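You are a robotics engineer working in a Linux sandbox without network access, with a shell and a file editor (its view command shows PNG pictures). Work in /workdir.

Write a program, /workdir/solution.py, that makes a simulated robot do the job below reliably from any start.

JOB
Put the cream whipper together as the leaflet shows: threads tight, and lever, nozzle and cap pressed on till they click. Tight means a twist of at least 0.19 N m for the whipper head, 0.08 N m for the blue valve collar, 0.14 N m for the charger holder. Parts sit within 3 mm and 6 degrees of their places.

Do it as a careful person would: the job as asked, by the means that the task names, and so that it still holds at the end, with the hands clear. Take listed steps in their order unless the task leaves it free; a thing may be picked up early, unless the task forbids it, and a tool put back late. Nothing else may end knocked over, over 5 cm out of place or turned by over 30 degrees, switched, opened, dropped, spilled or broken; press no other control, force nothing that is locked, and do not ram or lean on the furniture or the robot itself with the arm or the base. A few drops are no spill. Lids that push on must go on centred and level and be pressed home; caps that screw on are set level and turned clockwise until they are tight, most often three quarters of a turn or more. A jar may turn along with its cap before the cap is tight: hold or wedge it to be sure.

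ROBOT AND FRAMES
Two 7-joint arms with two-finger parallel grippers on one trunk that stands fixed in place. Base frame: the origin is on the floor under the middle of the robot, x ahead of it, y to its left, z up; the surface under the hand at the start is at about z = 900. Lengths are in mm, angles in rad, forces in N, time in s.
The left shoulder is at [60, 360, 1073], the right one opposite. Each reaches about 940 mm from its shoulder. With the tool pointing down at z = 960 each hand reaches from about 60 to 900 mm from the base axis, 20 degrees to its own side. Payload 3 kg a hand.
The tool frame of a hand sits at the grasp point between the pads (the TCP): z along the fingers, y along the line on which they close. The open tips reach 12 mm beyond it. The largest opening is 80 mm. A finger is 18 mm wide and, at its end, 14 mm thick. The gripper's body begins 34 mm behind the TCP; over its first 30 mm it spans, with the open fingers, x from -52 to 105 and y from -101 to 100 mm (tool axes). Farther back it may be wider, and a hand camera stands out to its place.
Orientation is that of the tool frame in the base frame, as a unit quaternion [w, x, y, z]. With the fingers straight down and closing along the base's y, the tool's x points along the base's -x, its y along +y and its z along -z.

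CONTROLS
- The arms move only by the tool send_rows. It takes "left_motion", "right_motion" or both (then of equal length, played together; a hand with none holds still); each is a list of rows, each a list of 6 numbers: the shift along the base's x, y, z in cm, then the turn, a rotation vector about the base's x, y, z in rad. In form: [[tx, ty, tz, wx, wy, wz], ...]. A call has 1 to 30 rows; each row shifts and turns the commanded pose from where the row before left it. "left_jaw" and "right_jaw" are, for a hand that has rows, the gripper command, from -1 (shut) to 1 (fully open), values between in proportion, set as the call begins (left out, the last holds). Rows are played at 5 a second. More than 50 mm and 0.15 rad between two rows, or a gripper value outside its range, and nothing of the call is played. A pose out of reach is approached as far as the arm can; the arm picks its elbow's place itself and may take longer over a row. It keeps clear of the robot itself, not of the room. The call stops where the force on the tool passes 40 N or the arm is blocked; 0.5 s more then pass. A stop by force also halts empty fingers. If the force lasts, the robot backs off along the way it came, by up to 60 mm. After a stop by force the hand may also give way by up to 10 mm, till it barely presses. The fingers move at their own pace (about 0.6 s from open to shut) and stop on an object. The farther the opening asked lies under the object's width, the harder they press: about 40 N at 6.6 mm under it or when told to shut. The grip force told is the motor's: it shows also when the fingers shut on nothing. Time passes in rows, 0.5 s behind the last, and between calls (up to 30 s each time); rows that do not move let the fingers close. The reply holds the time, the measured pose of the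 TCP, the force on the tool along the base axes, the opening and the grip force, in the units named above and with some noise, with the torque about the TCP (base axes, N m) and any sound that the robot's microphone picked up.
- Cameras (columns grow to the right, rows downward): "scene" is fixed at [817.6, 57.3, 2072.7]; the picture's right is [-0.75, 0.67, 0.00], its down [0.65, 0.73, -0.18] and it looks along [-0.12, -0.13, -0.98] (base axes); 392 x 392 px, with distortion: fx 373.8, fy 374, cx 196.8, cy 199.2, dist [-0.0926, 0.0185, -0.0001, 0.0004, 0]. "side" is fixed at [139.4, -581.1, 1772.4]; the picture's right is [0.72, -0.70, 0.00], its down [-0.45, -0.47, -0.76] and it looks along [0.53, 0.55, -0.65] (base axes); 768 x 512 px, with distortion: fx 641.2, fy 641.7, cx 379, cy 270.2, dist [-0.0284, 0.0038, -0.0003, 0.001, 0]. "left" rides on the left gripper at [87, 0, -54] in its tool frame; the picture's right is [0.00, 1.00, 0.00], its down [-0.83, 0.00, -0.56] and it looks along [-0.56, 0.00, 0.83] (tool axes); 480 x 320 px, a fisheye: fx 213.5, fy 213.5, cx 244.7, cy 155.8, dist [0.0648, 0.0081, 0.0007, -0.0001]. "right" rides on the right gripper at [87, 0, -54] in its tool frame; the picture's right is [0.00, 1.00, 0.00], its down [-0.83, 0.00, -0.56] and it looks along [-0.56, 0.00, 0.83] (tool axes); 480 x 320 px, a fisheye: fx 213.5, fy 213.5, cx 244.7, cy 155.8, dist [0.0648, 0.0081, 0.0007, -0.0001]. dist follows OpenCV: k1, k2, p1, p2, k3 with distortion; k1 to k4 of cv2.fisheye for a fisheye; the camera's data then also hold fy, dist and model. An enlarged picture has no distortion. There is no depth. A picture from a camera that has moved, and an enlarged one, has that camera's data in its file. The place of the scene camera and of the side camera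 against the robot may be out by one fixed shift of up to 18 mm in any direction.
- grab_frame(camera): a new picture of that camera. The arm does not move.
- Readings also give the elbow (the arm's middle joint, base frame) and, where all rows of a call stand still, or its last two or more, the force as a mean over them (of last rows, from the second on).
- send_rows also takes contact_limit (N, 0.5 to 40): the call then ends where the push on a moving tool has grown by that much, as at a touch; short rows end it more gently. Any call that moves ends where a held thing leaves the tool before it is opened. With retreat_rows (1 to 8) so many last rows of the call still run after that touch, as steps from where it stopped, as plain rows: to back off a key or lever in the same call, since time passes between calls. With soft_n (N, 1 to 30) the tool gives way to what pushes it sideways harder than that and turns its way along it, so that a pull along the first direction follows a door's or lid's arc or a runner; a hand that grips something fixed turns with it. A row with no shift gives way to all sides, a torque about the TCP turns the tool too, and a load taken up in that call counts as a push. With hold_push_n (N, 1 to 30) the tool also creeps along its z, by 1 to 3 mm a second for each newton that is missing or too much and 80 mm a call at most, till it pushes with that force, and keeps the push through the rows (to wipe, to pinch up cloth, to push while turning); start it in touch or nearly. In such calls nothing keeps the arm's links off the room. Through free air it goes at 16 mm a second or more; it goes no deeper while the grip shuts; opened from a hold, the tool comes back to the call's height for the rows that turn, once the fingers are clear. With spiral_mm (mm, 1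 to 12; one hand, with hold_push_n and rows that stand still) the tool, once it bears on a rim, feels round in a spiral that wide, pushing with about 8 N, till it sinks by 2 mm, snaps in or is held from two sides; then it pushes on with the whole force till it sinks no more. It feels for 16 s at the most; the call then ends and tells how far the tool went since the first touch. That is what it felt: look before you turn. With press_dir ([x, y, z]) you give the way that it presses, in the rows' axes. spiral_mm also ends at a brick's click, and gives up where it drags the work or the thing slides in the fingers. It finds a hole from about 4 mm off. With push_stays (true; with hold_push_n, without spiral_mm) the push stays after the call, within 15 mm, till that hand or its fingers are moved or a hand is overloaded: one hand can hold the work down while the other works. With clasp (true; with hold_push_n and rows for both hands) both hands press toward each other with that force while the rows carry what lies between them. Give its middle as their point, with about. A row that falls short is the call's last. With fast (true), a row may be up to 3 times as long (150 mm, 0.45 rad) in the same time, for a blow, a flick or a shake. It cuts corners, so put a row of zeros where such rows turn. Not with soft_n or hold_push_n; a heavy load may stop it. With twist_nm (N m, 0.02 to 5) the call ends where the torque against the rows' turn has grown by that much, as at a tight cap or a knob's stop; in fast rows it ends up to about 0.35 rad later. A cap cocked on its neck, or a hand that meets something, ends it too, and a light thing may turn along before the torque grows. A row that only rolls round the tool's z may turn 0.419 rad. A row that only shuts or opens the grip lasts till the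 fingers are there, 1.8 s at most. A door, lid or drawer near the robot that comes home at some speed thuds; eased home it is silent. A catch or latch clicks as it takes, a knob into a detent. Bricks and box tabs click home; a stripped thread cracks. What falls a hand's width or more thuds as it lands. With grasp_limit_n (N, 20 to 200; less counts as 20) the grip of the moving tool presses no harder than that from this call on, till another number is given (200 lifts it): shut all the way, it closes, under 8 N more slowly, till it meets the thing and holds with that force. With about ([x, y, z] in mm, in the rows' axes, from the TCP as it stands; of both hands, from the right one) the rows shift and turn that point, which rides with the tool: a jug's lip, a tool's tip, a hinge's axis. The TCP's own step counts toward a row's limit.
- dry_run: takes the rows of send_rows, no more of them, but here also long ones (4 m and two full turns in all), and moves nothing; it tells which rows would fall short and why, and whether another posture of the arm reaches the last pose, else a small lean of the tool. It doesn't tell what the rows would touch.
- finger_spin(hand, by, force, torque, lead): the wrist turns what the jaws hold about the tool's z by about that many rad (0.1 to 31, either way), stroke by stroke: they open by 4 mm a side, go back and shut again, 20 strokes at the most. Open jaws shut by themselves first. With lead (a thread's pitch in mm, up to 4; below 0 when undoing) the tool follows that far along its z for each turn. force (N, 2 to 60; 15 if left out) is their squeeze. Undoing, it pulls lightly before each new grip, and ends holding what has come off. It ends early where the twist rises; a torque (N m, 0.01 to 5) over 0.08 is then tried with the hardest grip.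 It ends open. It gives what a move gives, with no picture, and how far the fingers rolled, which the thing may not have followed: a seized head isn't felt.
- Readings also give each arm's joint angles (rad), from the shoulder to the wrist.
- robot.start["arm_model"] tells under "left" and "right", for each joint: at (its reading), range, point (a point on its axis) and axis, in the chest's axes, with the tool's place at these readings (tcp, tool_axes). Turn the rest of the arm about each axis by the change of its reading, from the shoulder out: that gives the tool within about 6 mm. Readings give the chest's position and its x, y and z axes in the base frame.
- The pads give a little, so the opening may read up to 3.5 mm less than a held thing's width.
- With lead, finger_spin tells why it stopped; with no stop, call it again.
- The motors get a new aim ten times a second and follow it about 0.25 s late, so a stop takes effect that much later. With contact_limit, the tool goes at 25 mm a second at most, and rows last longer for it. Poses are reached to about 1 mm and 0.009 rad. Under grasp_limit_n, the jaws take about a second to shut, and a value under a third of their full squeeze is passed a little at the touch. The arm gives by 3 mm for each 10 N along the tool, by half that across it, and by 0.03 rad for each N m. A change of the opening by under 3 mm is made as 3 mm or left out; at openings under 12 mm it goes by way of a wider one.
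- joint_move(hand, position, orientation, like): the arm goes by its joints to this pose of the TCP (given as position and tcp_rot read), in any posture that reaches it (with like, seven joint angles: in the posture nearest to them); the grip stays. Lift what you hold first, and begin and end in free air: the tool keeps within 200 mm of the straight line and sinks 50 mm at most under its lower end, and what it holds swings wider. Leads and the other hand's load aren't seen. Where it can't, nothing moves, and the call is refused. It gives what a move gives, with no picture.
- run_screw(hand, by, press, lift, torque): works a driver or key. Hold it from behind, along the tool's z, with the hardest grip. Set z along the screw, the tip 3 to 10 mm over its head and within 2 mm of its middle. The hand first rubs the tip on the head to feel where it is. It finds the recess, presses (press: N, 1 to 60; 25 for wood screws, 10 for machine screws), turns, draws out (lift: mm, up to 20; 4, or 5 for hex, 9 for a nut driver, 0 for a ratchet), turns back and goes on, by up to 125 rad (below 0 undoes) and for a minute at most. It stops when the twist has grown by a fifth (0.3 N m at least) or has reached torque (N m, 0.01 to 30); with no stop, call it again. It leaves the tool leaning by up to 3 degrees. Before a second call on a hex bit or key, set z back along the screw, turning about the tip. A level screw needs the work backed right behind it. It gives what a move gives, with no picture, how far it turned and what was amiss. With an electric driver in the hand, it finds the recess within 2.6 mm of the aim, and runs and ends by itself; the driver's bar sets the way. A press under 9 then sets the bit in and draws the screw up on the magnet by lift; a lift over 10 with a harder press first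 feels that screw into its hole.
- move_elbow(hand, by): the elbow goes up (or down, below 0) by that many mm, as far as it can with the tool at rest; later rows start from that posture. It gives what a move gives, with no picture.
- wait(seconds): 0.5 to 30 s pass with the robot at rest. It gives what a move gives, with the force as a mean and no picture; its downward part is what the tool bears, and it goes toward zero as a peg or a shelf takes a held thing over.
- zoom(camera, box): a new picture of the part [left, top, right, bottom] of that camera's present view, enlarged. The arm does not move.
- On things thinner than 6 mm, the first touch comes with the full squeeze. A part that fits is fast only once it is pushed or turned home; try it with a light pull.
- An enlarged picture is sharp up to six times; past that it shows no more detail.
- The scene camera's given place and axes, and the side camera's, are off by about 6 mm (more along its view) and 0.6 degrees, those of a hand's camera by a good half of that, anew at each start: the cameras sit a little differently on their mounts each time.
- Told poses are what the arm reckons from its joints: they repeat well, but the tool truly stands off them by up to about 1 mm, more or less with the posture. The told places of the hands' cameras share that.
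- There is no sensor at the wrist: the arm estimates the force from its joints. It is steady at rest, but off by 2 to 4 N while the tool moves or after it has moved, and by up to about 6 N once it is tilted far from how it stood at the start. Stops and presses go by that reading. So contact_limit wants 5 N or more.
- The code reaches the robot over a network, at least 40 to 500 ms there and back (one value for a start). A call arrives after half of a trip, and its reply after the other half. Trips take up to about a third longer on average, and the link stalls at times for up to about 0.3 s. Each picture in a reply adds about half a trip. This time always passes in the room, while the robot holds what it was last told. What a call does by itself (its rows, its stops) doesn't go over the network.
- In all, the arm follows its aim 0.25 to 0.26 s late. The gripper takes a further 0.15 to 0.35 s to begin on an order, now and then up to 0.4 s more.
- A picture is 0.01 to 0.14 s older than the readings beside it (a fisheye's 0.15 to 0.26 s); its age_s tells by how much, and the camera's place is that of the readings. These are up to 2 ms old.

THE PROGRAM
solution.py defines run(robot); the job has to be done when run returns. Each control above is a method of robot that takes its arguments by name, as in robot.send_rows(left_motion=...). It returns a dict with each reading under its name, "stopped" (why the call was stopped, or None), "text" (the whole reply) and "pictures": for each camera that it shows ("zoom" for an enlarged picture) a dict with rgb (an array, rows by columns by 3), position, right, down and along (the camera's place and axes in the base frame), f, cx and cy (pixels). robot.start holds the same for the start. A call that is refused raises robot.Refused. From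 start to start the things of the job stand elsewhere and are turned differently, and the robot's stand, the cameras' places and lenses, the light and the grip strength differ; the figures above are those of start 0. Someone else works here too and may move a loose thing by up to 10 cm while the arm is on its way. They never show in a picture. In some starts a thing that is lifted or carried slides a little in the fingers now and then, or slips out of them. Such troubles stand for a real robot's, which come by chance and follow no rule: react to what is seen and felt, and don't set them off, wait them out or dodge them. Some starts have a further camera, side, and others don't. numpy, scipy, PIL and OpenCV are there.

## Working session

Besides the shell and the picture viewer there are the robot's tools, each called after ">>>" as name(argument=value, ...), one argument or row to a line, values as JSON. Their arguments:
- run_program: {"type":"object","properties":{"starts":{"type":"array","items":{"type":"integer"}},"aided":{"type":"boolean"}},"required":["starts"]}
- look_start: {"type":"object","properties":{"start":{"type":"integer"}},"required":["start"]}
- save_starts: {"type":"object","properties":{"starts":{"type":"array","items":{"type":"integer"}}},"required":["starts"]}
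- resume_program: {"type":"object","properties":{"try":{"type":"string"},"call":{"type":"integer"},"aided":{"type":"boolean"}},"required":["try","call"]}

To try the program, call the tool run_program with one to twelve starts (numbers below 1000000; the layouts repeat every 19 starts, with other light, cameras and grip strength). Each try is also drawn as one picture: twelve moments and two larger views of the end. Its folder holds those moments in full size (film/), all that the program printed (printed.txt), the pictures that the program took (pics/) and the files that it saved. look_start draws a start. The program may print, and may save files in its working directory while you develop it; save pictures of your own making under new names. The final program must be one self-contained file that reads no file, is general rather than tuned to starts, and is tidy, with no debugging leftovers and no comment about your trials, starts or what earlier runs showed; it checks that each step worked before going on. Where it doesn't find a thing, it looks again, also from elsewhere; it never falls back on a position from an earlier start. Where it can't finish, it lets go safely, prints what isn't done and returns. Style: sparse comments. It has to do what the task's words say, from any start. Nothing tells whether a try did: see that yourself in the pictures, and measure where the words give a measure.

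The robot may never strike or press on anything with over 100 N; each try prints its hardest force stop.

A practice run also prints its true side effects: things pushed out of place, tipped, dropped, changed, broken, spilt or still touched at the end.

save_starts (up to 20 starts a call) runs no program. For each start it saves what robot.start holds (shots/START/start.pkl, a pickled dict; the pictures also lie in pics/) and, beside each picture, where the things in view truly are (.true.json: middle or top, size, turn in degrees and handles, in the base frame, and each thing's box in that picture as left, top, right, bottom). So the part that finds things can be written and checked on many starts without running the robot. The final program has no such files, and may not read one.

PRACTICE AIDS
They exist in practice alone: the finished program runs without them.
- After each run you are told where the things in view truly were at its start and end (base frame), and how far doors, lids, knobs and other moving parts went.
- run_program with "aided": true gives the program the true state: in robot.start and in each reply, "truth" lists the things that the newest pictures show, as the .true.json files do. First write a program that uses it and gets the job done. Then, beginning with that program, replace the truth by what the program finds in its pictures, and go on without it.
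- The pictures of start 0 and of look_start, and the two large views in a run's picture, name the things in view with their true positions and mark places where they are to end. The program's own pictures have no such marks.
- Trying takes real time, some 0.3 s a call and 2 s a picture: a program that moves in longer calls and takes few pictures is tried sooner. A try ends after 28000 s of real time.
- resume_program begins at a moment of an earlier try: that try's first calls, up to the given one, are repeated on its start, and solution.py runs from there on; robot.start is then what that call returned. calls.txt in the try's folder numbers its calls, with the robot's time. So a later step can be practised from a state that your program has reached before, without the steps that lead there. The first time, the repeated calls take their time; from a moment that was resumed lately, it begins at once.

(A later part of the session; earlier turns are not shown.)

>>> run_program(
  starts=[0,2,3,6,7,9,11,12,15,16],
  aided=true,
)

```text
start 0: the program ran to its end; ended at 371 s after 232 calls; force stops 0; side effects: whipper bottle is still touched; picture: runs/011_start0/film.png
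truly, at the start (base frame, mm): whipper bottle middle [660.0, 40.0, 1033.0], turned -90.0 degrees; red gasket middle [600.0, 190.0, 969.0], turned -90.0 degrees; brass valve middle [600.0, 310.0, 977.0], turned -90.0 degrees; cream charger middle [745.0, -110.0, 997.0], turned -90.0 degrees; whipper head middle [730.0, 195.0, 982.0], turned -90.0 degrees; blue valve collar middle [730.0, 320.0, 983.0], turned -90.0 degrees; blue lever middle [601.0, -100.0, 972.0], turned -90.0 degrees; charger holder middle [745.0, -200.0, 1000.0], turned -90.0 degrees; white nozzle middle [615.0, -200.0, 986.0], turned -90.0 degrees; red nozzle cap middle [675.0, -280.0, 972.0], turned -90.0 degrees; kitchen scale tare button middle [664.0, 465.0, 919.0], slid to -0.0 (shut 0.0, open 2.0); pastry board middle [685.0, 40.0, 938.0], turned -90.0 degrees; dial middle [890.0, 350.0, 948.0], turned to 0.0 degrees (shut 0.0, open 355.0)
truly, at the end (base frame, mm): whipper bottle middle [586.0, 56.0, 1033.0], turned -89.0 degrees; red gasket middle [586.0, 56.0, 1099.0], turned -89.0 degrees; brass valve middle [572.0, 64.0, 1130.0], turned -91.0 degrees; cream charger middle [599.0, 49.0, 1150.0], turned -119.0 degrees; whipper head middle [586.0, 56.0, 1111.0], turned -29.0 degrees; blue valve collar middle [572.0, 64.0, 1142.0], turned -99.0 degrees; blue lever middle [568.0, 22.0, 1126.0], turned -28.0 degrees; charger holder middle [599.0, 49.0, 1159.0], turned -51.0 degrees; white nozzle middle [572.0, 64.0, 1173.0], turned -113.0 degrees; red nozzle cap middle [572.0, 64.0, 1194.0], turned -114.0 degrees; pastry board middle [685.0, 40.0, 938.0], turned -90.0 degrees; lid middle [960.0, 50.0, 944.0], turned -82.0 degrees; cream cheese tub middle [960.0, 50.0, 923.0], turned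 -82.0 degrees; kitchen scale tare button middle [664.0, 465.0, 919.0], slid to -0.0 (shut 0.0, open 2.0); dial middle [890.0, 350.0, 948.0], turned to 0.0 degrees (shut 0.0, open 355.0); kitchen timer middle [890.0, 350.0, 917.0], turned -90.0 degrees
truly, parts that move: kitchen scale tare button slides from 0 (shut) to 2 (open) mm: -0 at the start, -0 to -0 on the way, -0 at the end; dial turns from 0 (shut) to 355 (open) degrees: 0 at the start, 0 to 0 on the way, 0 at the end

start 2: the program ran to its end; ended at 481 s after 215 calls; force stops 0; side effects: whipper bottle is still touched; picture: runs/011_start2/film.png
truly, at the start (base frame, mm): whipper bottle middle [660.0, -10.0, 1033.0], turned -90.0 degrees; red gasket middle [600.0, 140.0, 969.0], turned -90.0 degrees; brass valve middle [600.0, 260.0, 977.0], turned -90.0 degrees; cream charger middle [745.0, -160.0, 997.0], turned -90.0 degrees; whipper head middle [730.0, 145.0, 982.0], turned -90.0 degrees; blue valve collar middle [730.0, 270.0, 983.0], turned -90.0 degrees; blue lever middle [601.0, -150.0, 972.0], turned -90.0 degrees; charger holder middle [745.0, -250.0, 1000.0], turned -90.0 degrees; white nozzle middle [615.0, -250.0, 986.0], turned -90.0 degrees; red nozzle cap middle [675.0, -330.0, 972.0], turned -90.0 degrees; pastry board middle [685.0, -10.0, 938.0], turned -90.0 degrees
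truly, at the end (base frame, mm): whipper bottle middle [584.0, 5.0, 1033.0], turned -89.0 degrees; red gasket middle [584.0, 5.0, 1099.0], turned -89.0 degrees; brass valve middle [595.0, -7.0, 1131.0], turned -168.0 degrees; cream charger middle [574.0, 16.0, 1151.0], turned 49.0 degrees; whipper head middle [584.0, 5.0, 1112.0], turned 131.0 degrees; blue valve collar middle [594.0, -7.0, 1140.0], turned 124.0 degrees; blue lever middle [614.0, 30.0, 1127.0], turned 130.0 degrees; charger holder middle [574.0, 16.0, 1156.0], turned 35.0 degrees; white nozzle middle [594.0, -7.0, 1171.0], turned 43.0 degrees; red nozzle cap middle [594.0, -6.0, 1192.0], turned 44.0 degrees; pastry board middle [685.0, -10.0, 938.0], turned -90.0 degrees; lid middle [960.0, 0.0, 944.0], turned -82.0 degrees; cream cheese tub middle [960.0, 0.0, 923.0], turned -82.0 degrees; kitchen scale tare button middle [664.0, 415.0, 919.0], slid to -0.0 (shut 0.0, open 2.0); dial middle [890.0, 300.0, 948.0], turned to 0.0 degrees (shut 0.0, open 355.0); kitchen timer middle [890.0, 300.0, 917.0], turned -90.0 degrees
truly, parts that move: kitchen scale tare button slides from 0 (shut) to 2 (open) mm: -0 at the start, -0 to -0 on the way, -0 at the end; dial turns from 0 (shut) to 355 (open) degrees: 0 at the start, 0 to 0 on the way, 0 at the end

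start 3: the program ran to its end; ended at 260 s after 130 calls; force stops 1, the hardest at 45 N; side effects: whipper bottle is still touched; whipper collar is still touched; whipper lever is still touched; picture: runs/011_start3/film.png
truly, at the start (base frame, mm): whipper bottle middle [660.0, -60.0, 1033.0], turned -90.0 degrees; red gasket middle [600.0, 90.0, 969.0], turned -90.0 degrees; brass valve middle [600.0, 210.0, 977.0], turned -90.0 degrees; cream charger middle [745.0, -210.0, 997.0], turned -90.0 degrees; whipper head middle [730.0, 95.0, 982.0], turned -90.0 degrees; blue valve collar middle [730.0, 220.0, 983.0], turned -90.0 degrees; blue lever middle [601.0, -200.0, 972.0], turned -90.0 degrees; charger holder middle [745.0, -300.0, 1000.0], turned -90.0 degrees; white nozzle middle [615.0, -300.0, 986.0], turned -90.0 degrees; red nozzle cap middle [675.0, -380.0, 972.0], turned -90.0 degrees; pastry board middle [685.0, -60.0, 938.0], turned -90.0 degrees
truly, at the end (base frame, mm): whipper bottle middle [584.0, -45.0, 1033.0], turned -89.0 degrees; red gasket middle [584.0, -45.0, 1099.0], turned -89.0 degrees; brass valve middle [578.0, -30.0, 1133.0], turned 11.0 degrees; cream charger middle [745.0, -210.0, 997.0], turned -90.0 degrees; whipper head middle [583.0, -45.0, 1114.0], turned -72.0 degrees; blue valve collar middle [578.0, -30.0, 1144.0], turned -8.0 degrees; blue lever middle [579.0, -12.0, 1172.0], turned -173.0 degrees; charger holder middle [745.0, -300.0, 1000.0], turned -90.0 degrees; white nozzle middle [615.0, -300.0, 986.0], turned -90.0 degrees; red nozzle cap middle [675.0, -380.0, 972.0], turned -90.0 degrees; pastry board middle [685.0, -60.0, 938.0], turned -90.0 degrees; lid middle [960.0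, -50.0, 944.0], turned -82.0 degrees; cream cheese tub middle [960.0, -50.0, 923.0], turned -82.0 degrees; kitchen scale tare button middle [664.0, 365.0, 919.0], slid to -0.0 (shut 0.0, open 2.0); dial middle [890.0, 250.0, 948.0], turned to 0.0 degrees (shut 0.0, open 355.0); kitchen timer middle [890.0, 250.0, 917.0], turned -90.0 degrees
truly, parts that move: kitchen scale tare button slides from 0 (shut) to 2 (open) mm: -0 at the start, -0 to -0 on the way, -0 at the end; dial turns from 0 (shut) to 355 (open) degrees: 0 at the start, 0 to 0 on the way, 0 at the end
failed Abort()

start 6: the program ran to its end; ended at 415 s after 249 calls; force stops 0; side effects: whipper bottle is still touched; whipper hood is still touched; picture: runs/011_start6/film.png
truly, at the start (base frame, mm): whipper bottle middle [660.0, -60.0, 1033.0], turned -90.0 degrees; red gasket middle [600.0, 90.0, 969.0], turned -90.0 degrees; brass valve middle [600.0, 210.0, 977.0], turned -90.0 degrees; cream charger middle [745.0, -210.0, 997.0], turned -90.0 degrees; whipper head middle [730.0, 95.0, 982.0], turned -90.0 degrees; blue valve collar middle [730.0, 220.0, 983.0], turned -90.0 degrees; blue lever middle [601.0, -200.0, 972.0], turned -90.0 degrees; charger holder middle [745.0, -300.0, 1000.0], turned -90.0 degrees; white nozzle middle [615.0, -300.0, 986.0], turned -90.0 degrees; red nozzle cap middle [675.0, -380.0, 972.0], turned -90.0 degrees; pastry board middle [685.0, -60.0, 938.0], turned -90.0 degrees
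truly, at the end (base frame, mm): whipper bottle middle [585.0, -45.0, 1033.0], turned -89.0 degrees; red gasket middle [585.0, -46.0, 1099.0], turned -89.0 degrees; brass valve middle [572.0, -54.0, 1131.0], turned -129.0 degrees; cream charger middle [598.0, -37.0, 1151.0], turned -51.0 degrees; whipper head middle [585.0, -45.0, 1111.0], turned 33.0 degrees; blue valve collar middle [572.0, -54.0, 1142.0], turned 136.0 degrees; blue lever middle [607.0, -77.0, 1126.0], turned 34.0 degrees; charger holder middle [598.0, -37.0, 1159.0], turned 147.0 degrees; white nozzle middle [616.0, -163.0, 973.0], turned 8.0 degrees; red nozzle cap middle [579.0, -60.0, 1206.0], turned -24.0 degrees; pastry board middle [685.0, -60.0, 938.0], turned -90.0 degrees; lid middle [960.0, -50.0, 944.0], turned -82.0 degrees; cream cheese tub middle [960.0, -50.0, 923.0], turned -82.0 degrees; kitchen scale tare button middle [664.0, 365.0, 919.0], slid to -0.0 (shut 0.0, open 2.0); dial middle [890.0, 250.0, 948.0], turned to 0.0 degrees (shut 0.0, open 355.0); kitchen timer middle [890.0, 250.0, 917.0], turned -90.0 degrees
truly, parts that move: kitchen scale tare button slides from 0 (shut) to 2 (open) mm: -0 at the start, -0 to -0 on the way, -0 at the end; dial turns from 0 (shut) to 355 (open) degrees: 0 at the start, 0 to 0 on the way, 0 at the end
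failed Refused('the rows must be a list of 1 to 30 entries')

start 7: the program ran to its end; ended at 422 s after 257 calls; force stops 0; side effects: whipper holder on the floor; whipper bottle is still touched; picture: runs/011_start7/film.png
truly, at the start (base frame, mm): whipper bottle middle [660.0, -60.0, 1033.0], turned -90.0 degrees; red gasket middle [600.0, 90.0, 969.0], turned -90.0 degrees; brass valve middle [600.0, 210.0, 977.0], turned -90.0 degrees; cream charger middle [745.0, -210.0, 997.0], turned -90.0 degrees; whipper head middle [730.0, 95.0, 982.0], turned -90.0 degrees; blue valve collar middle [730.0, 220.0, 983.0], turned -90.0 degrees; blue lever middle [601.0, -200.0, 972.0], turned -90.0 degrees; charger holder middle [745.0, -300.0, 1000.0], turned -90.0 degrees; white nozzle middle [615.0, -300.0, 986.0], turned -90.0 degrees; red nozzle cap middle [675.0, -380.0, 972.0], turned -90.0 degrees; pastry board middle [685.0, -60.0, 938.0], turned -90.0 degrees
truly, at the end (base frame, mm): whipper bottle middle [584.0, -42.0, 1033.0], turned -87.0 degrees; red gasket middle [584.0, -42.0, 1100.0], turned -87.0 degrees; brass valve middle [570.0, -36.0, 1130.0], turned -150.0 degrees; cream charger middle [598.0, -48.0, 1150.0], turned -102.0 degrees; whipper head middle [584.0, -42.0, 1111.0], turned -23.0 degrees; blue valve collar middle [570.0, -36.0, 1142.0], turned 172.0 degrees; blue lever middle [571.0, -78.0, 1126.0], turned -17.0 degrees; charger holder middle [-374.0, -511.0, 13.0], turned -11.0 degrees; white nozzle middle [556.0, -171.0, 973.0], turned -147.0 degrees; red nozzle cap middle [694.0, -141.0, 974.0], turned 103.0 degrees; pastry board middle [685.0, -60.0, 938.0], turned -90.0 degrees; lid middle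 [960.0, -50.0, 944.0], turned -82.0 degrees; cream cheese tub middle [960.0, -50.0, 923.0], turned -82.0 degrees; dial middle [890.0, 250.0, 948.0], turned to 0.0 degrees (shut 0.0, open 355.0); kitchen timer middle [890.0, 250.0, 917.0], turned -90.0 degrees
truly, parts that move: dial turns from 0 (shut) to 355 (open) degrees: 0 at the start, 0 to 0 on the way, 0 at the end

start 9: the program ran to its end; ended at 246 s after 130 calls; force stops 1, the hardest at 40 N; side effects: whipper bottle is still touched; whipper lever is still touched; picture: runs/011_start9/film.png
truly, at the start (base frame, mm): whipper bottle middle [660.0, -60.0, 1033.0], turned -90.0 degrees; red gasket middle [600.0, 90.0, 969.0], turned -90.0 degrees; brass valve middle [600.0, 210.0, 977.0], turned -90.0 degrees; cream charger middle [745.0, -210.0, 997.0], turned -90.0 degrees; whipper head middle [730.0, 95.0, 982.0], turned -90.0 degrees; blue valve collar middle [730.0, 220.0, 983.0], turned -90.0 degrees; blue lever middle [601.0, -200.0, 972.0], turned -90.0 degrees; charger holder middle [745.0, -300.0, 1000.0], turned -90.0 degrees; white nozzle middle [615.0, -300.0, 986.0], turned -90.0 degrees; red nozzle cap middle [675.0, -380.0, 972.0], turned -90.0 degrees; pastry board middle [685.0, -60.0, 938.0], turned -90.0 degrees
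truly, at the end (base frame, mm): whipper bottle middle [586.0, -45.0, 1033.0], turned -90.0 degrees; red gasket middle [586.0, -44.0, 1099.0], turned -92.0 degrees; brass valve middle [583.0, -30.0, 1133.0], turned 10.0 degrees; cream charger middle [745.0, -210.0, 997.0], turned -90.0 degrees; whipper head middle [586.0, -45.0, 1113.0], turned -79.0 degrees; blue valve collar middle [583.0, -29.0, 1144.0], turned -30.0 degrees; blue lever middle [577.0, -9.0, 1177.0], turned -169.0 degrees; charger holder middle [745.0, -300.0, 1000.0], turned -90.0 degrees; white nozzle middle [615.0, -300.0, 986.0], turned -90.0 degrees; red nozzle cap middle [675.0, -380.0, 972.0], turned -90.0 degrees; pastry board middle [685.0, -60.0, 938.0], turned -90.0 degrees; lid middle [960.0, -50.0, 944.0], turned -82.0 degrees; cream cheese tub middle [960.0, -50.0, 923.0], turned -82.0 degrees; kitchen scale tare button middle [664.0, 365.0, 919.0], slid to -0.0 (shut 0.0, open 2.0); dial middle [890.0, 250.0, 948.0], turned to 0.0 degrees (shut 0.0, open 355.0); kitchen timer middle [890.0, 250.0, 917.0], turned -90.0 degrees
truly, parts that move: kitchen scale tare button slides from 0 (shut) to 2 (open) mm: -0 at the start, -0 to -0 on the way, -0 at the end; dial turns from 0 (shut) to 355 (open) degrees: 0 at the start, 0 to 0 on the way, 0 at the end
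failed Abort()

start 11: the program ran to its end; ended at 288 s after 167 calls; force stops 0; side effects: whipper bottle is still touched; picture: runs/011_start11/film.png
truly, at the start (base frame, mm): whipper bottle middle [660.0, -60.0, 1033.0], turned -90.0 degrees; red gasket middle [600.0, 90.0, 969.0], turned -90.0 degrees; brass valve middle [600.0, 210.0, 977.0], turned -90.0 degrees; cream charger middle [745.0, -210.0, 997.0], turned -90.0 degrees; whipper head middle [730.0, 95.0, 982.0], turned -90.0 degrees; blue valve collar middle [730.0, 220.0, 983.0], turned -90.0 degrees; blue lever middle [601.0, -200.0, 972.0], turned -90.0 degrees; charger holder middle [745.0, -300.0, 1000.0], turned -90.0 degrees; white nozzle middle [615.0, -300.0, 986.0], turned -90.0 degrees; red nozzle cap middle [675.0, -380.0, 972.0], turned -90.0 degrees; pastry board middle [685.0, -60.0, 938.0], turned -90.0 degrees
truly, at the end (base frame, mm): whipper bottle middle [584.0, -43.0, 1033.0], turned -89.0 degrees; red gasket middle [584.0, -43.0, 1100.0], turned -88.0 degrees; brass valve middle [581.0, -28.0, 1133.0], turned 2.0 degrees; cream charger middle [745.0, -210.0, 997.0], turned -90.0 degrees; whipper head middle [584.0, -43.0, 1113.0], turned -80.0 degrees; blue valve collar middle [581.0, -28.0, 1143.0], turned 69.0 degrees; blue lever middle [535.0, 71.0, 972.0], turned -27.0 degrees; charger holder middle [745.0, -300.0, 1000.0], turned -90.0 degrees; white nozzle middle [615.0, -300.0, 986.0], turned -90.0 degrees; red nozzle cap middle [675.0, -380.0, 972.0], turned -90.0 degrees; pastry board middle [685.0, -60.0, 938.0], turned -90.0 degrees; lid middle [960.0, -50.0, 944.0], turned -82.0 degrees; cream cheese tub middle [960.0, -50.0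, 923.0], turned -82.0 degrees; kitchen scale tare button middle [664.0, 365.0, 919.0], slid to -0.0 (shut 0.0, open 2.0); dial middle [890.0, 250.0, 948.0], turned to 0.0 degrees (shut 0.0, open 355.0); kitchen timer middle [890.0, 250.0, 917.0], turned -90.0 degrees
truly, parts that move: kitchen scale tare button slides from 0 (shut) to 2 (open) mm: -0 at the start, -0 to -0 on the way, -0 at the end; dial turns from 0 (shut) to 355 (open) degrees: 0 at the start, 0 to 0 on the way, 0 at the end
failed Abort()

start 12: the program ran to its end; ended at 485 s after 248 calls; force stops 1, the hardest at 40 N; side effects: whipper board is still touched; whipper bottle is still touched; picture: runs/011_start12/film.png
truly, at the start (base frame, mm): whipper bottle middle [660.0, -10.0, 1033.0], turned -90.0 degrees; red gasket middle [600.0, 140.0, 969.0], turned -90.0 degrees; brass valve middle [600.0, 260.0, 977.0], turned -90.0 degrees; cream charger middle [745.0, -160.0, 997.0], turned -90.0 degrees; whipper head middle [730.0, 145.0, 982.0], turned -90.0 degrees; blue valve collar middle [730.0, 270.0, 983.0], turned -90.0 degrees; blue lever middle [601.0, -150.0, 972.0], turned -90.0 degrees; charger holder middle [745.0, -250.0, 1000.0], turned -90.0 degrees; white nozzle middle [615.0, -250.0, 986.0], turned -90.0 degrees; red nozzle cap middle [675.0, -330.0, 972.0], turned -90.0 degrees; pastry board middle [685.0, -10.0, 938.0], turned -90.0 degrees
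truly, at the end (base frame, mm): whipper bottle middle [590.0, 6.0, 1033.0], turned -89.0 degrees; red gasket middle [590.0, 6.0, 1099.0], turned -89.0 degrees; brass valve middle [575.0, 10.0, 1133.0], turned 74.0 degrees; cream charger middle [604.0, 2.0, 1153.0], turned -99.0 degrees; whipper head middle [590.0, 6.0, 1113.0], turned -16.0 degrees; blue valve collar middle [575.0, 10.0, 1144.0], turned -126.0 degrees; blue lever middle [579.0, -32.0, 1128.0], turned -15.0 degrees; charger holder middle [604.0, 1.0, 1161.0], turned -74.0 degrees; white nozzle middle [575.0, 10.0, 1178.0], turned -107.0 degrees; red nozzle cap middle [675.0, -330.0, 972.0], turned -90.0 degrees; pastry board middle [685.0, -10.0, 938.0], turned -90.0 degrees; leaflet middle [993.0, -306.0, 1033.0], turned -92.0 degrees; lid middle [960.0, 0.0, 944.0], turned -82.0 degrees; cream cheese tub middle [960.0, 0.0, 923.0], turned -82.0 degrees; dial middle [890.0, 300.0, 948.0], turned to 0.0 degrees (shut 0.0, open 355.0); kitchen scale tare button middle [664.0, 415.0, 919.0], slid to -0.0 (shut 0.0, open 2.0)
truly, parts that move: kitchen scale tare button slides from 0 (shut) to 2 (open) mm: -0 at the start, -0 to -0 on the way, -0 at the end; dial turns from 0 (shut) to 355 (open) degrees: 0 at the start, 0 to 0 on the way, 0 at the end
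failed Abort()

start 15: the program ran to its end; ended at 258 s after 100 calls; force stops 0; side effects: whipper bottle is still touched; picture: runs/011_start15/film.png
truly, at the start (base frame, mm): whipper bottle middle [660.0, -60.0, 1033.0], turned -90.0 degrees; red gasket middle [600.0, 90.0, 969.0], turned -90.0 degrees; brass valve middle [600.0, 210.0, 977.0], turned -90.0 degrees; cream charger middle [745.0, -210.0, 997.0], turned -90.0 degrees; whipper head middle [730.0, 95.0, 982.0], turned -90.0 degrees; blue valve collar middle [730.0, 220.0, 983.0], turned -90.0 degrees; blue lever middle [601.0, -200.0, 972.0], turned -90.0 degrees; charger holder middle [745.0, -300.0, 1000.0], turned -90.0 degrees; white nozzle middle [615.0, -300.0, 986.0], turned -90.0 degrees; red nozzle cap middle [675.0, -380.0, 972.0], turned -90.0 degrees
truly, at the end (base frame, mm): whipper bottle middle [586.0, -45.0, 1034.0], turned -89.0 degrees; red gasket middle [589.0, -44.0, 1101.0], turned -89.0 degrees; brass valve middle [579.0, -54.0, 1133.0], turned 156.0 degrees; cream charger middle [745.0, -210.0, 997.0], turned -90.0 degrees; whipper head middle [590.0, -44.0, 1113.0], turned 40.0 degrees; blue valve collar middle [580.0, -54.0, 1140.0], turned -37.0 degrees; blue lever middle [601.0, -200.0, 972.0], turned -90.0 degrees; charger holder middle [745.0, -300.0, 1000.0], turned -90.0 degrees; white nozzle middle [615.0, -300.0, 986.0], turned -90.0 degrees; red nozzle cap middle [675.0, -380.0, 972.0], turned -90.0 degrees; pastry board middle [685.0, -60.0, 938.0], turned -90.0 degrees; lid middle [960.0, -50.0, 944.0], turned -82.0 degrees; cream cheese tub middle [960.0, -50.0, 923.0], turned -82.0 degrees; kitchen scale tare button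 middle [664.0, 365.0, 919.0], slid to -0.0 (shut 0.0, open 2.0); dial middle [890.0, 250.0, 948.0], turned to 0.0 degrees (shut 0.0, open 355.0); kitchen timer middle [890.0, 250.0, 917.0], turned -90.0 degrees
truly, parts that move: dial turns from 0 (shut) to 355 (open) degrees: 0 at the start, 0 to 0 on the way, 0 at the end; kitchen scale tare button slides from 0 (shut) to 2 (open) mm: -0 at the start, -0 to -0 on the way, -0 at the end
failed Abort()

start 16: the program ran to its end; ended at 227 s after 126 calls; force stops 1, the hardest at 40 N; side effects: whipper bottle is still touched; whipper lever is still touched; picture: runs/011_start16/film.png
truly, at the start (base frame, mm): whipper bottle middle [660.0, -10.0, 1033.0], turned -90.0 degrees; red gasket middle [600.0, 140.0, 969.0], turned -90.0 degrees; brass valve middle [600.0, 260.0, 977.0], turned -90.0 degrees; cream charger middle [745.0, -160.0, 997.0], turned -90.0 degrees; whipper head middle [730.0, 145.0, 982.0], turned -90.0 degrees; blue valve collar middle [730.0, 270.0, 983.0], turned -90.0 degrees; blue lever middle [601.0, -150.0, 972.0], turned -90.0 degrees; charger holder middle [745.0, -250.0, 1000.0], turned -90.0 degrees; white nozzle middle [615.0, -250.0, 986.0], turned -90.0 degrees; red nozzle cap middle [675.0, -330.0, 972.0], turned -90.0 degrees; pastry board middle [685.0, -10.0, 938.0], turned -90.0 degrees; kitchen scale tare button middle [664.0, 415.0, 919.0], slid to -0.0 (shut 0.0, open 2.0)
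truly, at the end (base frame, mm): whipper bottle middle [585.0, 5.0, 1033.0], turned -89.0 degrees; red gasket middle [585.0, 5.0, 1099.0], turned -89.0 degrees; brass valve middle [582.0, -10.0, 1131.0], turned -88.0 degrees; cream charger middle [745.0, -160.0, 997.0], turned -90.0 degrees; whipper head middle [585.0, 5.0, 1112.0], turned 79.0 degrees; blue valve collar middle [582.0, -10.0, 1142.0], turned -168.0 degrees; blue lever middle [589.0, -222.0, 972.0], turned -44.0 degrees; charger holder middle [745.0, -250.0, 1000.0], turned -90.0 degrees; white nozzle middle [618.0, -252.0, 986.0], turned -90.0 degrees; red nozzle cap middle [675.0, -330.0, 972.0], turned -90.0 degrees; pastry board middle [685.0, -10.0, 938.0], turned -90.0 degrees; lid middle [960.0, 0.0, 944.0], turned -82.0 degrees; cream cheese tub middle [960.0, 0.0, 923.0], turned -82.0 degrees; leaflet middle [1005.0, -319.0, 1033.0], turned -84.0 degrees; kitchen scale tare button middle [664.0, 415.0, 919.0], slid to -0.0 (shut 0.0, open 2.0); dial middle [890.0, 300.0, 948.0], turned to 0.0 degrees (shut 0.0, open 355.0)
truly, parts that move: kitchen scale tare button slides from 0 (shut) to 2 (open) mm: -0 at the start, -0 to -0 on the way, -0 at the end; dial turns from 0 (shut) to 355 (open) degrees: 0 at the start, 0 to 0 on the way, 0 at the end
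failed Abort()
```

```bash
cd /workdir && cat > lg.sh <<'E'
#!/bin/bash
sed -e 's/stopped in row \([0-9]*\) ([a-z]* hand): /S\1:/' -e 's/the torque grew by the amount asked/TORQUE/' -e 's/it sank and bears again, or is held from two sides/SANK/' -e 's/the [a-z]* tool went since the first touch:/went/' -e 's/, /,/g' -e 's/\.0\b//g' "$@"
E
chmod +x lg.sh; ./lg.sh runs/011_start0/log.txt | grep -v "^up\|^picked\|^over\|^air\|^shut\|^opened" | sed -e 's/| bottle[^|]* t0//' | cut -c1-190
```

```text
variant 0
held 19.7 [657.4,40,1018.7] yaw 180 F [-5.4,-0.8,1.5] Tz 0.07 o 59.5 40.1 
slid 22.8 [583.1,55.2,1018.7] yaw 180 F [-1.7,0.9,-0.2] Tz 0.05 o 59.5 40.4 
touch 28.5 [585.9,54.6,1114.2] yaw -0 F [-1.6,-0.6,2.3] Tz 0.11 o 27.6 2.8 | gasket 586,55,1099 y-90 t0 S13:force
open 29.7 [585.9,54.6,1114.1] yaw -0 F [-2.2,-0.7,1.2] Tz 0.12 o 55.7 0.1 | gasket 586,54,1094 y-90 t0
after 36.4 [586.3,55.7,1155.3] yaw 50 F [0.4,-1.3,0.7] Tz -0.01 o 69.6 0 | gasket 586,55,1094 y-90 t0 | head 730,195,964 y-90 t0 
near 53.1 [586.1,55.3,1124.9] yaw -0 F [-2.2,0,1.4] Tz -0.09 o 57.6 40.1 | head 586,55,1104 y-90 t0
spiral 70.8 [583.6,55.1,1115.9] yaw -1 F [4.7,1.2,8.7] Tz 0.08 o 57.6 39.5 | head 583,55,1095 y-91 t1 | bottle 584,55,964 y-90 t1 went [-2.2,0.1,0.1]
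turn 73.9 [583.1,54.9,1115.4] yaw -46 F [4.7,0.4,5.7] Tz 0.08 o 57.8 13 | head 583,55,1094 y-136 t1 | bottle 584,55,964 y-90 t1
turn 78.8 [582.4,56.7,1110.8] yaw -47 F [-0.5,3.4,2.3] Tz -0.01 o 57.8 12 | head 584,55,1094 y130 t1 | bottle 585,55,964 y-90 t1
turn 83.1 [582.1,56.3,1111.1] yaw -47 F [1.3,2.5,-0.2] Tz 0.11 o 57.4 11.2 | head 583,55,1093 y36 t1 | bottle 585,55,964 y-90 t1
turn 86.9 [581.4,54.9,1111.2] yaw 41 F [-0.7,0.5,1.7] Tz 0.01 o 57.4 8.5 | head 583,56,1093 y29 t1 | bottle 584,56,964 y-90 t1 S2:TORQUE
tight 98.4 [582,55.6,1110.8] yaw -15 F [-0.6,3.3,1.3] Tz -0.03 o 57.1 39.9 | head 584,55,1093 y-23 t1 | bottle 585,55,964 y-90 t1
open 99.6 [581.8,54.8,1110.9] yaw -15 F [-2,0.9,3.3] Tz 0.08 o 70.1 0.1 | head 583,56,1092 y-23 t1
after 105.9 [586.2,54.9,1170.1] yaw 50 F [-0.5,-1.2,0.5] Tz -0.04 o 70.1 0.1 | head 584,56,1092 y-23 t1 | head 584,56,1092 y-23 t1 | bottle 585,56,964 y-90 t1
near 123.1 [570.4,61.7,1152.8] yaw 0 F [-1.3,1.2,0.5] Tz 0.07 o 10.8 39.9 | valve 570,62,1126 y-90 t0
spiral 140.8 [566.5,64.3,1141.9] yaw -0 F [-0.9,-4.7,7.7] Tz 0.1 o 10.8 40.2 | valve 567,64,1117 y-84 t2 | bottle 584,57,964 y-89 t1 went [-3.8,2.5,-2.2]
open 142 [568,66.6,1141.8] yaw -0 F [-3,1.5,9.5] Tz 0.15 o 23.8 0 | valve 569,61,1118 y-84 t1
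after 144.4 [586.6,57.3,1169.9] yaw -0 F [-0.5,-0.9,0.9] Tz 0.01 o 70.3 0 | valve 568,62,1118 y-84 t1 | head 583,56,1092 y-22 t1 | bottle 584,56,964 y-89 t1
near 162 [570.3,64,1152] yaw -0 F [-2.4,-0.8,0.6] Tz 0.03 o 24 40.1 | collar 570,64,1130 y-90 t0 S6:force
spiral 165.6 [569.2,62.2,1144.7] yaw -0 F [-1.9,-0.7,2] Tz 0.13 o 24 39.7 | collar 569,62,1123 y-90 t1 | bottle 585,56,964 y-89 t1 went [-0.5,-1.7,-6.7] S3:SANK
turn 167.4 [569.5,62.4,1144.7] yaw 0 F [-1.7,0.1,0.5] Tz 0.12 o 24.2 13.7 | collar 569,62,1123 y-90 t1 | bottle 585,56,964 y-89 t1 S2:TORQUE
tight 175 [569.7,62.2,1144.6] yaw -37 F [-3.7,0.1,0.6] Tz 0.05 o 23.8 39.9 | collar 569,62,1123 y-103 t1 | bottle 585,56,964 y-89 t1 S9:TORQUE
open 176.2 [569.9,62.1,1144.2] yaw -37 F [-2.9,0.4,0.4] Tz 0.06 o 35.8 0 | collar 569,62,1123 y-103 t1
after 178.5 [586.1,55.1,1184.9] yaw -50 F [-0.9,-1.2,0.6] Tz 0.04 o 69.8 0.1 | collar 569,62,1123 y-103 t1 | head 583,56,1092 y-24 t1 | bottle 585,56,964 y-89 t1
swapped 189.4 [479.6,-329.6,1219.6] yaw -0 F [0.1,-1.3,-1.6] Tz 0 o 79.9 0.1 
held 197.8 [583.7,56,1019.1] yaw 180 F [-4.6,0.4,0] Tz -0.03 o 59.5 40.7 
theta 66
near 214.7 [574.8,34,1142.6] yaw 66 F [-0.7,-1.2,-0.4] Tz 0.1 o 12 40 | lever 570,23,1129 y-24 t0 S3:force
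spiral 217.6 [574.7,32.3,1131.1] yaw 66 F [0,-1.1,-0.3] Tz 0.16 o 12 39.8 | lever 570,21,1118 y-23 t0  went [-0.1,-1.5,-11.2] heard: snap S3:SANK
open 219.3 [575.4,33.1,1131.3] yaw 66 F [0.7,0.4,-2.9] Tz 0.14 o 20.2 0.2 | lever 570,21,1118 y-23 t0
after 223.5 [585.2,56.5,1189.1] yaw 90 F [-1.9,1,-1] Tz 0.22 o 70.1 0.1 | lever 570,21,1118 y-23 t0 | head 586,56,1092 y-25 t0 
near 240.7 [600.2,50.5,1176.9] yaw -24 F [-2.4,-1,-0.3] Tz 0.15 o 17.3 40.3 | charger 599,50,1125 y-114 t0
spiral 258.4 [599.4,48.5,1168.6] yaw -25 F [-0.1,4.3,6] Tz 0.06 o 17.3 40.5 | charger 599,48,1117 y-115 t1  went [-0.2,-2.2,-0.1]
open 260 [599.9,48.5,1168.6] yaw -25 F [-0.7,-0.6,-1.1] Tz 0.12 o 30.2 0 | charger 599,49,1117 y-115 t0
after 262.7 [585.3,53.4,1205.7] yaw 1 F [-0.3,-0.4,-0.9] Tz 0.1 o 70.1 0.1 | charger 599,49,1117 y-115 t0 | head 586,56,1092 y-25 t0 
near 282.9 [599.8,47.5,1182.8] yaw 91 F [0.5,0.8,2.3] Tz 0.16 o 25.9 39.8 | holder 600,47,1129 y0 t1 S13:force
spiral 286.5 [599.1,49.1,1176.6] yaw 91 F [-0.8,1.7,0.8] Tz 0.03 o 25.9 40 | holder 599,49,1123 y0 t0  went [-0.6,1.7,-6.3] S3:SANK
turn 288.7 [599.2,49.4,1176.4] yaw 67 F [0.6,-2.8,1] Tz 0.26 o 26.2 13.2 | holder 599,49,1123 y-24 t0  S3:TORQUE
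tight 298.7 [599.8,49.8,1176.6] yaw 73 F [-2.3,-1.1,-0.7] Tz 0.05 o 25.9 39.7 | holder 599,49,1123 y-48 t0  S15:TORQUE
open 299.8 [599.8,49.8,1176.6] yaw 73 F [-1.9,-1,-0.8] Tz 0.05 o 37.9 0 | holder 599,49,1123 y-48 t0
after 302 [585.3,55.8,1214.7] yaw 90 F [-1,-1.2,0.2] Tz 0.07 o 69.8 0.1 | holder 599,49,1123 y-48 t0 | head 586,56,1092 y-26 t0 
near 319.3 [570.8,62.6,1183.1] yaw -24 F [-2.2,-1,-3.2] Tz 0.24 o 17.3 39.9 | nozzle 572,62,1157 y-114 t0 S3:force
spiral 332.2 [570.5,63.8,1177.3] yaw -22 F [0.7,1.1,0.8] Tz 0.02 o 17.3 40 | nozzle 571,63,1151 y-113 t1  went [0,0.9,-5.5] heard: snap S3:SANK
open 333.4 [571.2,63.1,1176] yaw -22 F [0.7,1.6,-0.9] Tz 0.07 o 30.5 0.1 | nozzle 572,63,1151 y-113 t0
after 338.1 [585.6,56.4,1214] yaw 90 F [0.5,-0.3,0.9] Tz 0.16 o 70.3 0.1 | nozzle 572,63,1151 y-113 t0 | head 586,56,1092 y-29 t0 
near 357.2 [572.3,62.7,1210.2] yaw -24 F [-0.9,-1.5,1] Tz 0.14 o 18 39.9 | cap 572,63,1197 y-114 t0
spiral 362 [572.9,62.9,1198.3] yaw -24 F [-0.6,-0.9,-0.7] Tz 0.05 o 18.2 40.1 | cap 572,63,1186 y-114 t1  went [0.5,-0.1,-2] heard: snap S3:SANK
open 363 [572.9,62.6,1198.7] yaw -24 F [-0.4,-0.8,-1.8] Tz 0.05 o 30 0.1 | cap 572,63,1186 y-114 t0
after 370.4 [585.2,55.2,1220.5] yaw 150 F [0.2,-0.4,-0.6] Tz 0.17 o 70.1 0 | cap 572,64,1186 y-114 t0 | head 586,56,1092 y-29 t0 
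final 370.4 [585.2,55.2,1220.5] yaw 150 F [0.2,-0.4,-0.6] Tz 0.17 o 70.1 0 | gasket 586,56,1094 y-89 t0
final 370.4 [585.2,55.2,1220.5] yaw 150 F [0.2,-0.4,-0.6] Tz 0.17 o 70.1 0 | head 586,56,1092 y-29 t0
final 370.4 [585.2,55.2,1220.5] yaw 150 F [0.2,-0.4,-0.6] Tz 0.17 o 70.1 0 | valve 572,64,1117 y-91 t0
final 370.4 [585.2,55.2,1220.5] yaw 150 F [0.2,-0.4,-0.6] Tz 0.17 o 70.1 0 | collar 572,64,1123 y-99 t0
final 370.4 [585.2,55.2,1220.5] yaw 150 F [0.2,-0.4,-0.6] Tz 0.17 o 70.1 0 | lever 568,22,1118 y-28 t0
final 370.4 [585.2,55.2,1220.5] yaw 150 F [0.2,-0.4,-0.6] Tz 0.17 o 70.1 0 | charger 599,49,1117 y-119 t0
final 370.4 [585.2,55.2,1220.5] yaw 150 F [0.2,-0.4,-0.6] Tz 0.17 o 70.1 0 | holder 599,49,1123 y-51 t0
final 370.4 [585.2,55.2,1220.5] yaw 150 F [0.2,-0.4,-0.6] Tz 0.17 o 70.1 0 | nozzle 572,64,1151 y-113 t0
final 370.4 [585.2,55.2,1220.5] yaw 150 F [0.2,-0.4,-0.6] Tz 0.17 o 70.1 0 | cap 572,64,1186 y-114 t0
```

```bash
cd /workdir && grep -H "DROP\|MOVED\|dropped\|crack\|BAD" runs/011_*/log.txt | ./lg.sh | cut -c10-230; echo; ./lg.sh runs/011_start2/log.txt runs/011_start15/log.txt | grep "^spi\|^final\|^tight\|^near" | sed -e 's/| bottle[^|]* t0//' | grep -v "^final" | cut -c1-230
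```

```text
start11/log.txt:BAD 283.7 [584.5,-42.9,1186] yaw -81 F [-0.7,-0.2,-0.1] Tz -0.14 o 70 0.1 right hand out of reach,approached as far as the arm can: row 1 (row 1: joint 7 at its end (1 is at the shoulder); short by 0 mm an
start11/log.txt:    if 'out of reach' in s.last['text'] or 'stops so far' in s.last['text']: s.show(h,'BAD'); raise Abort()
start12/log.txt:DROP 9.3 [599.9 139.8 979.4]
start12/log.txt:dropped 12.1 [599.9,139.8,979.4] yaw -0 F [-1.4,-1.3,0.8] Tz 0.1 o 26 4.1 | gasket 600,140,964 y-90 t0
start12/log.txt:BAD 481.3 [675.1,-328.6,976.4] yaw 1 F [-1.7,-0.5,-0.4] Tz 0.05 o 37.5 0.1 stops so far: 1,the hardest at 40 N S4:the force on the tool passed its limit at 40 N (the readings are from after the stop)
start12/log.txt:    if 'out of reach' in s.last['text'] or 'stops so far' in s.last['text']: s.show(h,'BAD'); raise Abort()
start15/log.txt:BAD 254.3 [585.4,-52.1,1185.5] yaw 82 F [1.3,-0.3,0] Tz 0.19 o 70.2 0 left hand out of reach,approached as far as the arm can: row 6 (row 6: joint 7 at its end (1 is at the shoulder); short by 0 mm and 0.1
start15/log.txt:    if 'out of reach' in s.last['text'] or 'stops so far' in s.last['text']: s.show(h,'BAD'); raise Abort()
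start16/log.txt:MOVED lever [ 614. -150.  964.] [ 600. -216.  964.]
start16/log.txt:BAD 223.1 [601.6,-210.9,992.4] yaw 0 F [-1.7,0.6,0.4] Tz -0.02 o 0 0 stops so far: 1,the hardest at 40 N S1:the force on the tool passed its limit at 40 N (the readings are from after the stop)
start16/log.txt:    if 'out of reach' in s.last['text'] or 'stops so far' in s.last['text']: s.show(h,'BAD'); raise Abort()
start3/log.txt:BAD 256 [581.1,-25.5,1175.6] yaw -81 F [-0.1,0,2.1] Tz -0.02 o 12.2 38 stops so far: 1,the hardest at 45 N S1:the force on the tool passed its limit at 45 N (the readings are from after the stop)
start3/log.txt:    if 'out of reach' in s.last['text'] or 'stops so far' in s.last['text']: s.show(h,'BAD'); raise Abort()
start9/log.txt:BAD 242.2 [578.9,-21.1,1177.9] yaw -82 F [-0.4,0.5,5.6] Tz -0.05 o 12.2 35.2 stops so far: 1,the hardest at 40 N S1:the force on the tool passed its limit at 40 N (the readings are from after the stop)
start9/log.txt:    if 'out of reach' in s.last['text'] or 'stops so far' in s.last['text']: s.show(h,'BAD'); raise Abort()

near 51.4 [584.6,5.5,1124.5] yaw 0 F [-0.8,-0.6,-1.1] Tz -0.01 o 57.5 42.3 | head 585,5,1104 y-90 t0
spiral 69.2 [582.5,5.5,1115.6] yaw -1 F [5.2,-2.1,6.4] Tz -0.29 o 57.5 42.3 | head 583,6,1095 y-91 t1 | bottle 584,5,964 y-90 t1 went [-2.1,0.2,0.1]
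tight 86.2 [583.4,5.7,1115.4] yaw -15 F [0.1,-0.8,0.1] Tz -0.05 o 57.5 41.5 | head 583,6,1094 y-146 t0 
near 107.7 [596.1,14.5,1153.1] yaw -0 F [-0.6,-2,-0.3] Tz 0.01 o 10.5 41.9 | valve 596,14,1126 y-90 t0
spiral 125.2 [594.3,14.2,1144.5] yaw 1 F [4.3,2.1,8] Tz -0.09 o 10.9 41.8 | valve 595,14,1120 y-83 t0  went [-1.8,-0.9,-2.1]
near 144.6 [594.1,13.8,1152] yaw -1 F [0.7,-1.3,-1] Tz -0.12 o 23.8 42 | collar 596,14,1131 y-90 t1 S6:force
spiral 147.4 [594.2,15.1,1146] yaw -1 F [-0.3,0,0.9] Tz 0.04 o 23.8 41.7 | collar 597,15,1125 y-90 t0  went [0.7,1.1,-5.1] S3:SANK
spin 211.7 [597.7,5,1143.3] yaw -117 F [-1.4,-0.8,0.2] Tz -0.24 o 38.1 0 | collar 594,-6,1121 y127 t0 | head 584,5,1094 y134 t0 fingers rolled: 15.638 strokes: 7
near 254.8 [601.8,21,1144.1] yaw -136 F [3.3,1.4,-0.9] Tz -0.21 o 12.2 42.2 | lever 612,30,1125 y132 t5 S3:force
spiral 272.9 [602.1,19,1135.1] yaw -134 F [3.2,6.2,8.1] Tz 0.12 o 12.2 42.2 | lever 612,28,1117 y134 t5 | bottle 583,4,964 y-89 t1 went [0.5,-2.3,0.2]
near 301 [571.6,14.7,1177.8] yaw 133 F [1.4,-0.9,2.1] Tz 0.21 o 17.3 41.7 | charger 571,15,1131 y44 t1 S4:force
spiral 308.1 [575.7,15.3,1165.8] yaw 133 F [0.8,0.1,1.4] Tz 0.17 o 17 41.7 | charger 575,16,1119 y44 t1  went [4.3,0.5,-12] S3:SANK
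near 333.3 [574,16.9,1183.6] yaw 90 F [2.1,0,1.9] Tz 0.22 o 25.8 42.3 | holder 574,17,1126 y0 t0
spiral 350.5 [573.2,18.5,1181.8] yaw 90 F [2.2,-5.7,8.1] Tz -0.03 o 25.8 42.1 | holder 573,18,1124 y0 t1 | bottle 584,6,964 y-89 t1 went [-0.5,1.7,0]
spin 416.7 [574.8,17,1178.1] yaw -61 F [1.3,-0.1,-1.2] Tz -0.06 o 41.1 0 | holder 575,17,1120 y31 t0 | head 584,5,1094 y127 t0 fingers rolled: 18.326 strokes: 7
near 441.3 [595.1,-6,1185.1] yaw 134 F [-0.2,-1.2,3] Tz 0.31 o 17.3 42.1 | nozzle 595,-6,1159 y44 t0 S3:force
spiral 445.4 [594.5,-6.4,1175.2] yaw 134 F [-1.2,-2.9,2.6] Tz 0.18 o 17.3 42.4 | nozzle 595,-7,1149 y44 t0  went [-0.3,-0.5,-9.4] heard: snap S3:SANK
near 467.6 [594.4,-5.4,1208.2] yaw 134 F [0.1,-1.1,1.3] Tz 0.16 o 18 42.1 | cap 594,-5,1195 y44 t0
spiral 474.7 [595.3,-5.5,1197.8] yaw 134 F [0.3,-2,2.4] Tz -0.1 o 18 41.9 | cap 595,-6,1184 y44 t1  went [0.9,0.2,-0.8] heard: snap S3:SANK
near 59.6 [583.9,-45.1,1125] yaw 0 F [0.4,0.9,0.8] Tz 0.08 o 57.3 40.1 | head 584,-45,1104 y-90 t0
spiral 77.3 [582.2,-44.9,1115.7] yaw -1 F [6.9,-1.3,6.8] Tz 0.14 o 57.3 39.2 | head 583,-45,1095 y-91 t1 | bottle 584,-45,964 y-90 t1 went [-2.1,0,0.1]
tight 98.2 [580.1,-44.3,1110.8] yaw -3 F [0.7,0.1,0.8] Tz 0.28 o 57.7 39.9 | head 583,-45,1094 y156 t1 | bottle 584,-45,964 y-90 t1 S24:TORQUE
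near 123.4 [596.9,-50.8,1153.4] yaw 0 F [1.8,-1.2,1.7] Tz 0.05 o 10.5 39.6 | valve 597,-51,1126 y-90 t0
spiral 141.2 [599.2,-51,1145.7] yaw -0 F [-2.8,0.5,8.2] Tz 0.1 o 10.5 40.4 | valve 600,-51,1119 y-90 t0 | bottle 585,-45,964 y-90 t1 went [2,-0.4,-0.5]
near 164.5 [597.2,-50.2,1152.5] yaw -0 F [1.4,-0.9,1.4] Tz -0.1 o 23.8 39.1 | collar 598,-50,1131 y-90 t0 S6:force
spiral 181.8 [598.5,-50.4,1145.5] yaw 1 F [-1.8,0.8,10.4] Tz 0.07 o 23.8 39.8 | collar 599,-50,1124 y-89 t0  went [1.3,0.4,-5]
spin 249.5 [584.5,-55.2,1143.5] yaw 120 F [0.6,0.8,-0.2] Tz 0.15 o 38.2 0.1 | collar 580,-54,1121 y-37 t3 | head 591,-44,1092 y40 t3 fingers rolled: 19.897 strokes: 7
```

```bash
cd /workdir && for s in 3 6 7 ; do echo $s; ./lg.sh runs/011_start$s/log.txt | grep "^step\|^air\|^shut\|^opened" | awk '{printf "%s:%s:%s ", substr($1,1,2),$5,$9} END {print ""}'; done; ./lg.sh runs/011_start*/log.txt | grep "^spiral" | grep "lever\|nozzle\|cap" | sed -e 's/| bottle[^|]* t0//' | cut -c1-200
```

```text
3
op:40:-0.03 ai:37:0.06 sh:37:0.04 op:-21:-0.01 ai:-24:-0.08 sh:-24:-0.05 
6
op:41:0.01 ai:37:0.07 sh:37:-0.03 op:-20:-0.11 ai:-24:-0.04 sh:-24:-0.03 st:-25:-0.01 st:-26:-0.01 st:-27:-0.04 st:-28:-0.07 st:-29:-0.06 st:-31:-0.05 st:-32:-0.06 st:-33:-0.01 st:-34:-0.01 st:-35:-0.01 st:-39:-0.01 st:-42:-0.03 st:-46:-0.05 st:-49:-0.02 st:-52:-0.01 st:-56:-0.02 st:-59:0 st:-63:-0.06 st:-66:-0.11 st:-70:-0.15 st:-73:-0.12 st:-77:-0.11 st:-80:-0.04 st:-84:-0.03 st:-87:-0.03 st:-90:-0.1 st:-94:-0.1 st:-97:-0.02 op:100:-0.04 ai:96:-0.1 sh:96:-0.11 
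7
op:40:0.06 ai:37:0.14 sh:36:0.09 st:36:0.04 st:35:0.14 st:33:0.1 st:32:0.09 st:31:0.12 st:30:0.07 st:29:0.19 st:28:0.14 st:26:0.15 st:25:0.24 st:22:0.11 st:18:-0.05 st:15:0 st:11:0.01 st:8:0.04 st:4:0.1 st:1:0.06 st:-2:0.17 st:-6:0 st:-9:0.07 st:-13:0 st:-16:0.12 st:-20:0.16 st:-23:0.15 st:-26:0.04 st:-30:0.06 st:-33:0.14 st:-37:0.04 op:-20:-0.12 ai:-24:-0.01 sh:-24:0 op:100:0.1 ai:96:0.07 sh:96:0.07 
spiral 217.6 [574.7,32.3,1131.1] yaw 66 F [0,-1.1,-0.3] Tz 0.16 o 12 39.8 | lever 570,21,1118 y-23 t0  went [-0.1,-1.5,-11.2] heard: snap S3:SANK
spiral 332.2 [570.5,63.8,1177.3] yaw -22 F [0.7,1.1,0.8] Tz 0.02 o 17.3 40 | nozzle 571,63,1151 y-113 t1  went [0,0.9,-5.5] heard: snap S3:SANK
spiral 362 [572.9,62.9,1198.3] yaw -24 F [-0.6,-0.9,-0.7] Tz 0.05 o 18.2 40.1 | cap 572,63,1186 y-114 t1  went [0.5,-0.1,-2] heard: snap S3:SANK
spiral 277.5 [579.7,-17.7,1164.2] yaw -87 F [0.9,-1.5,8.4] Tz -0.14 o 12.5 24.7 | lever 579,-5,1149 y-177 t16  went [-2,0.1,0.1]
spiral 308.8 [583,-16,1135.2] yaw 74 F [-4.4,-7.4,8.2] Tz 0.03 o 12.2 35.1 | lever 579,-29,1122 y-17 t0 | bottle 590,6,964 y-88 t1 went [0.8,1.9,0.4]
spiral 462.5 [574.2,11.8,1182.4] yaw -17 F [0.9,-4.8,5.6] Tz 0.03 o 17.5 35 | nozzle 574,12,1156 y-107 t0 | bottle 589,6,964 y-89 t1 went [-1.1,1.7,-1.7]
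spiral 272.9 [602.1,19,1135.1] yaw -134 F [3.2,6.2,8.1] Tz 0.12 o 12.2 42.2 | lever 612,28,1117 y134 t5 | bottle 583,4,964 y-89 t1 went [0.5,-2.3,0.2]
spiral 445.4 [594.5,-6.4,1175.2] yaw 134 F [-1.2,-2.9,2.6] Tz 0.18 o 17.3 42.4 | nozzle 595,-7,1149 y44 t0  went [-0.3,-0.5,-9.4] heard: snap S3:SANK
spiral 474.7 [595.3,-5.5,1197.8] yaw 134 F [0.3,-2,2.4] Tz -0.1 o 18 41.9 | cap 595,-6,1184 y44 t1  went [0.9,0.2,-0.8] heard: snap S3:SANK
spiral 265.4 [608.8,-57.3,1133.9] yaw 156 F [0.4,3.3,6.1] Tz 0.02 o 12.2 29.9 | lever 621,-62,1117 y69 t4  went [0.4,-1.3,0.1]
spiral 390.5 [583.4,-65.3,1174.7] yaw 66 F [1.6,-2,1.2] Tz -0.05 o 18.1 30 | nozzle 583,-66,1150 y-23 t3  went [3.6,-3.8,-11.5] S3:SANK
spiral 250.7 [602.6,-62.6,1130.1] yaw 137 F [0.2,1.7,1.8] Tz 0.1 o 12.5 25 | lever 612,-70,1118 y49 t0  went [1.1,-3.5,-14.2] heard: snap S3:SANK
spiral 373.1 [573.3,-61.9,1161.1] yaw 48 F [2.1,0.7,4] Tz 0.1 o 17.6 24.4 | nozzle 572,-62,1134 y-21 t11  went [0.1,-7.2,-16.4] S3:SANK
spiral 414.9 [572.7,-56.4,1172.8] yaw 47 F [1.8,4,6.4] Tz 0.01 o 18.3 25.3 | cap 572,-56,1159 y-43 t1  went [-1.2,-2.5,0.1] heard: thud
```

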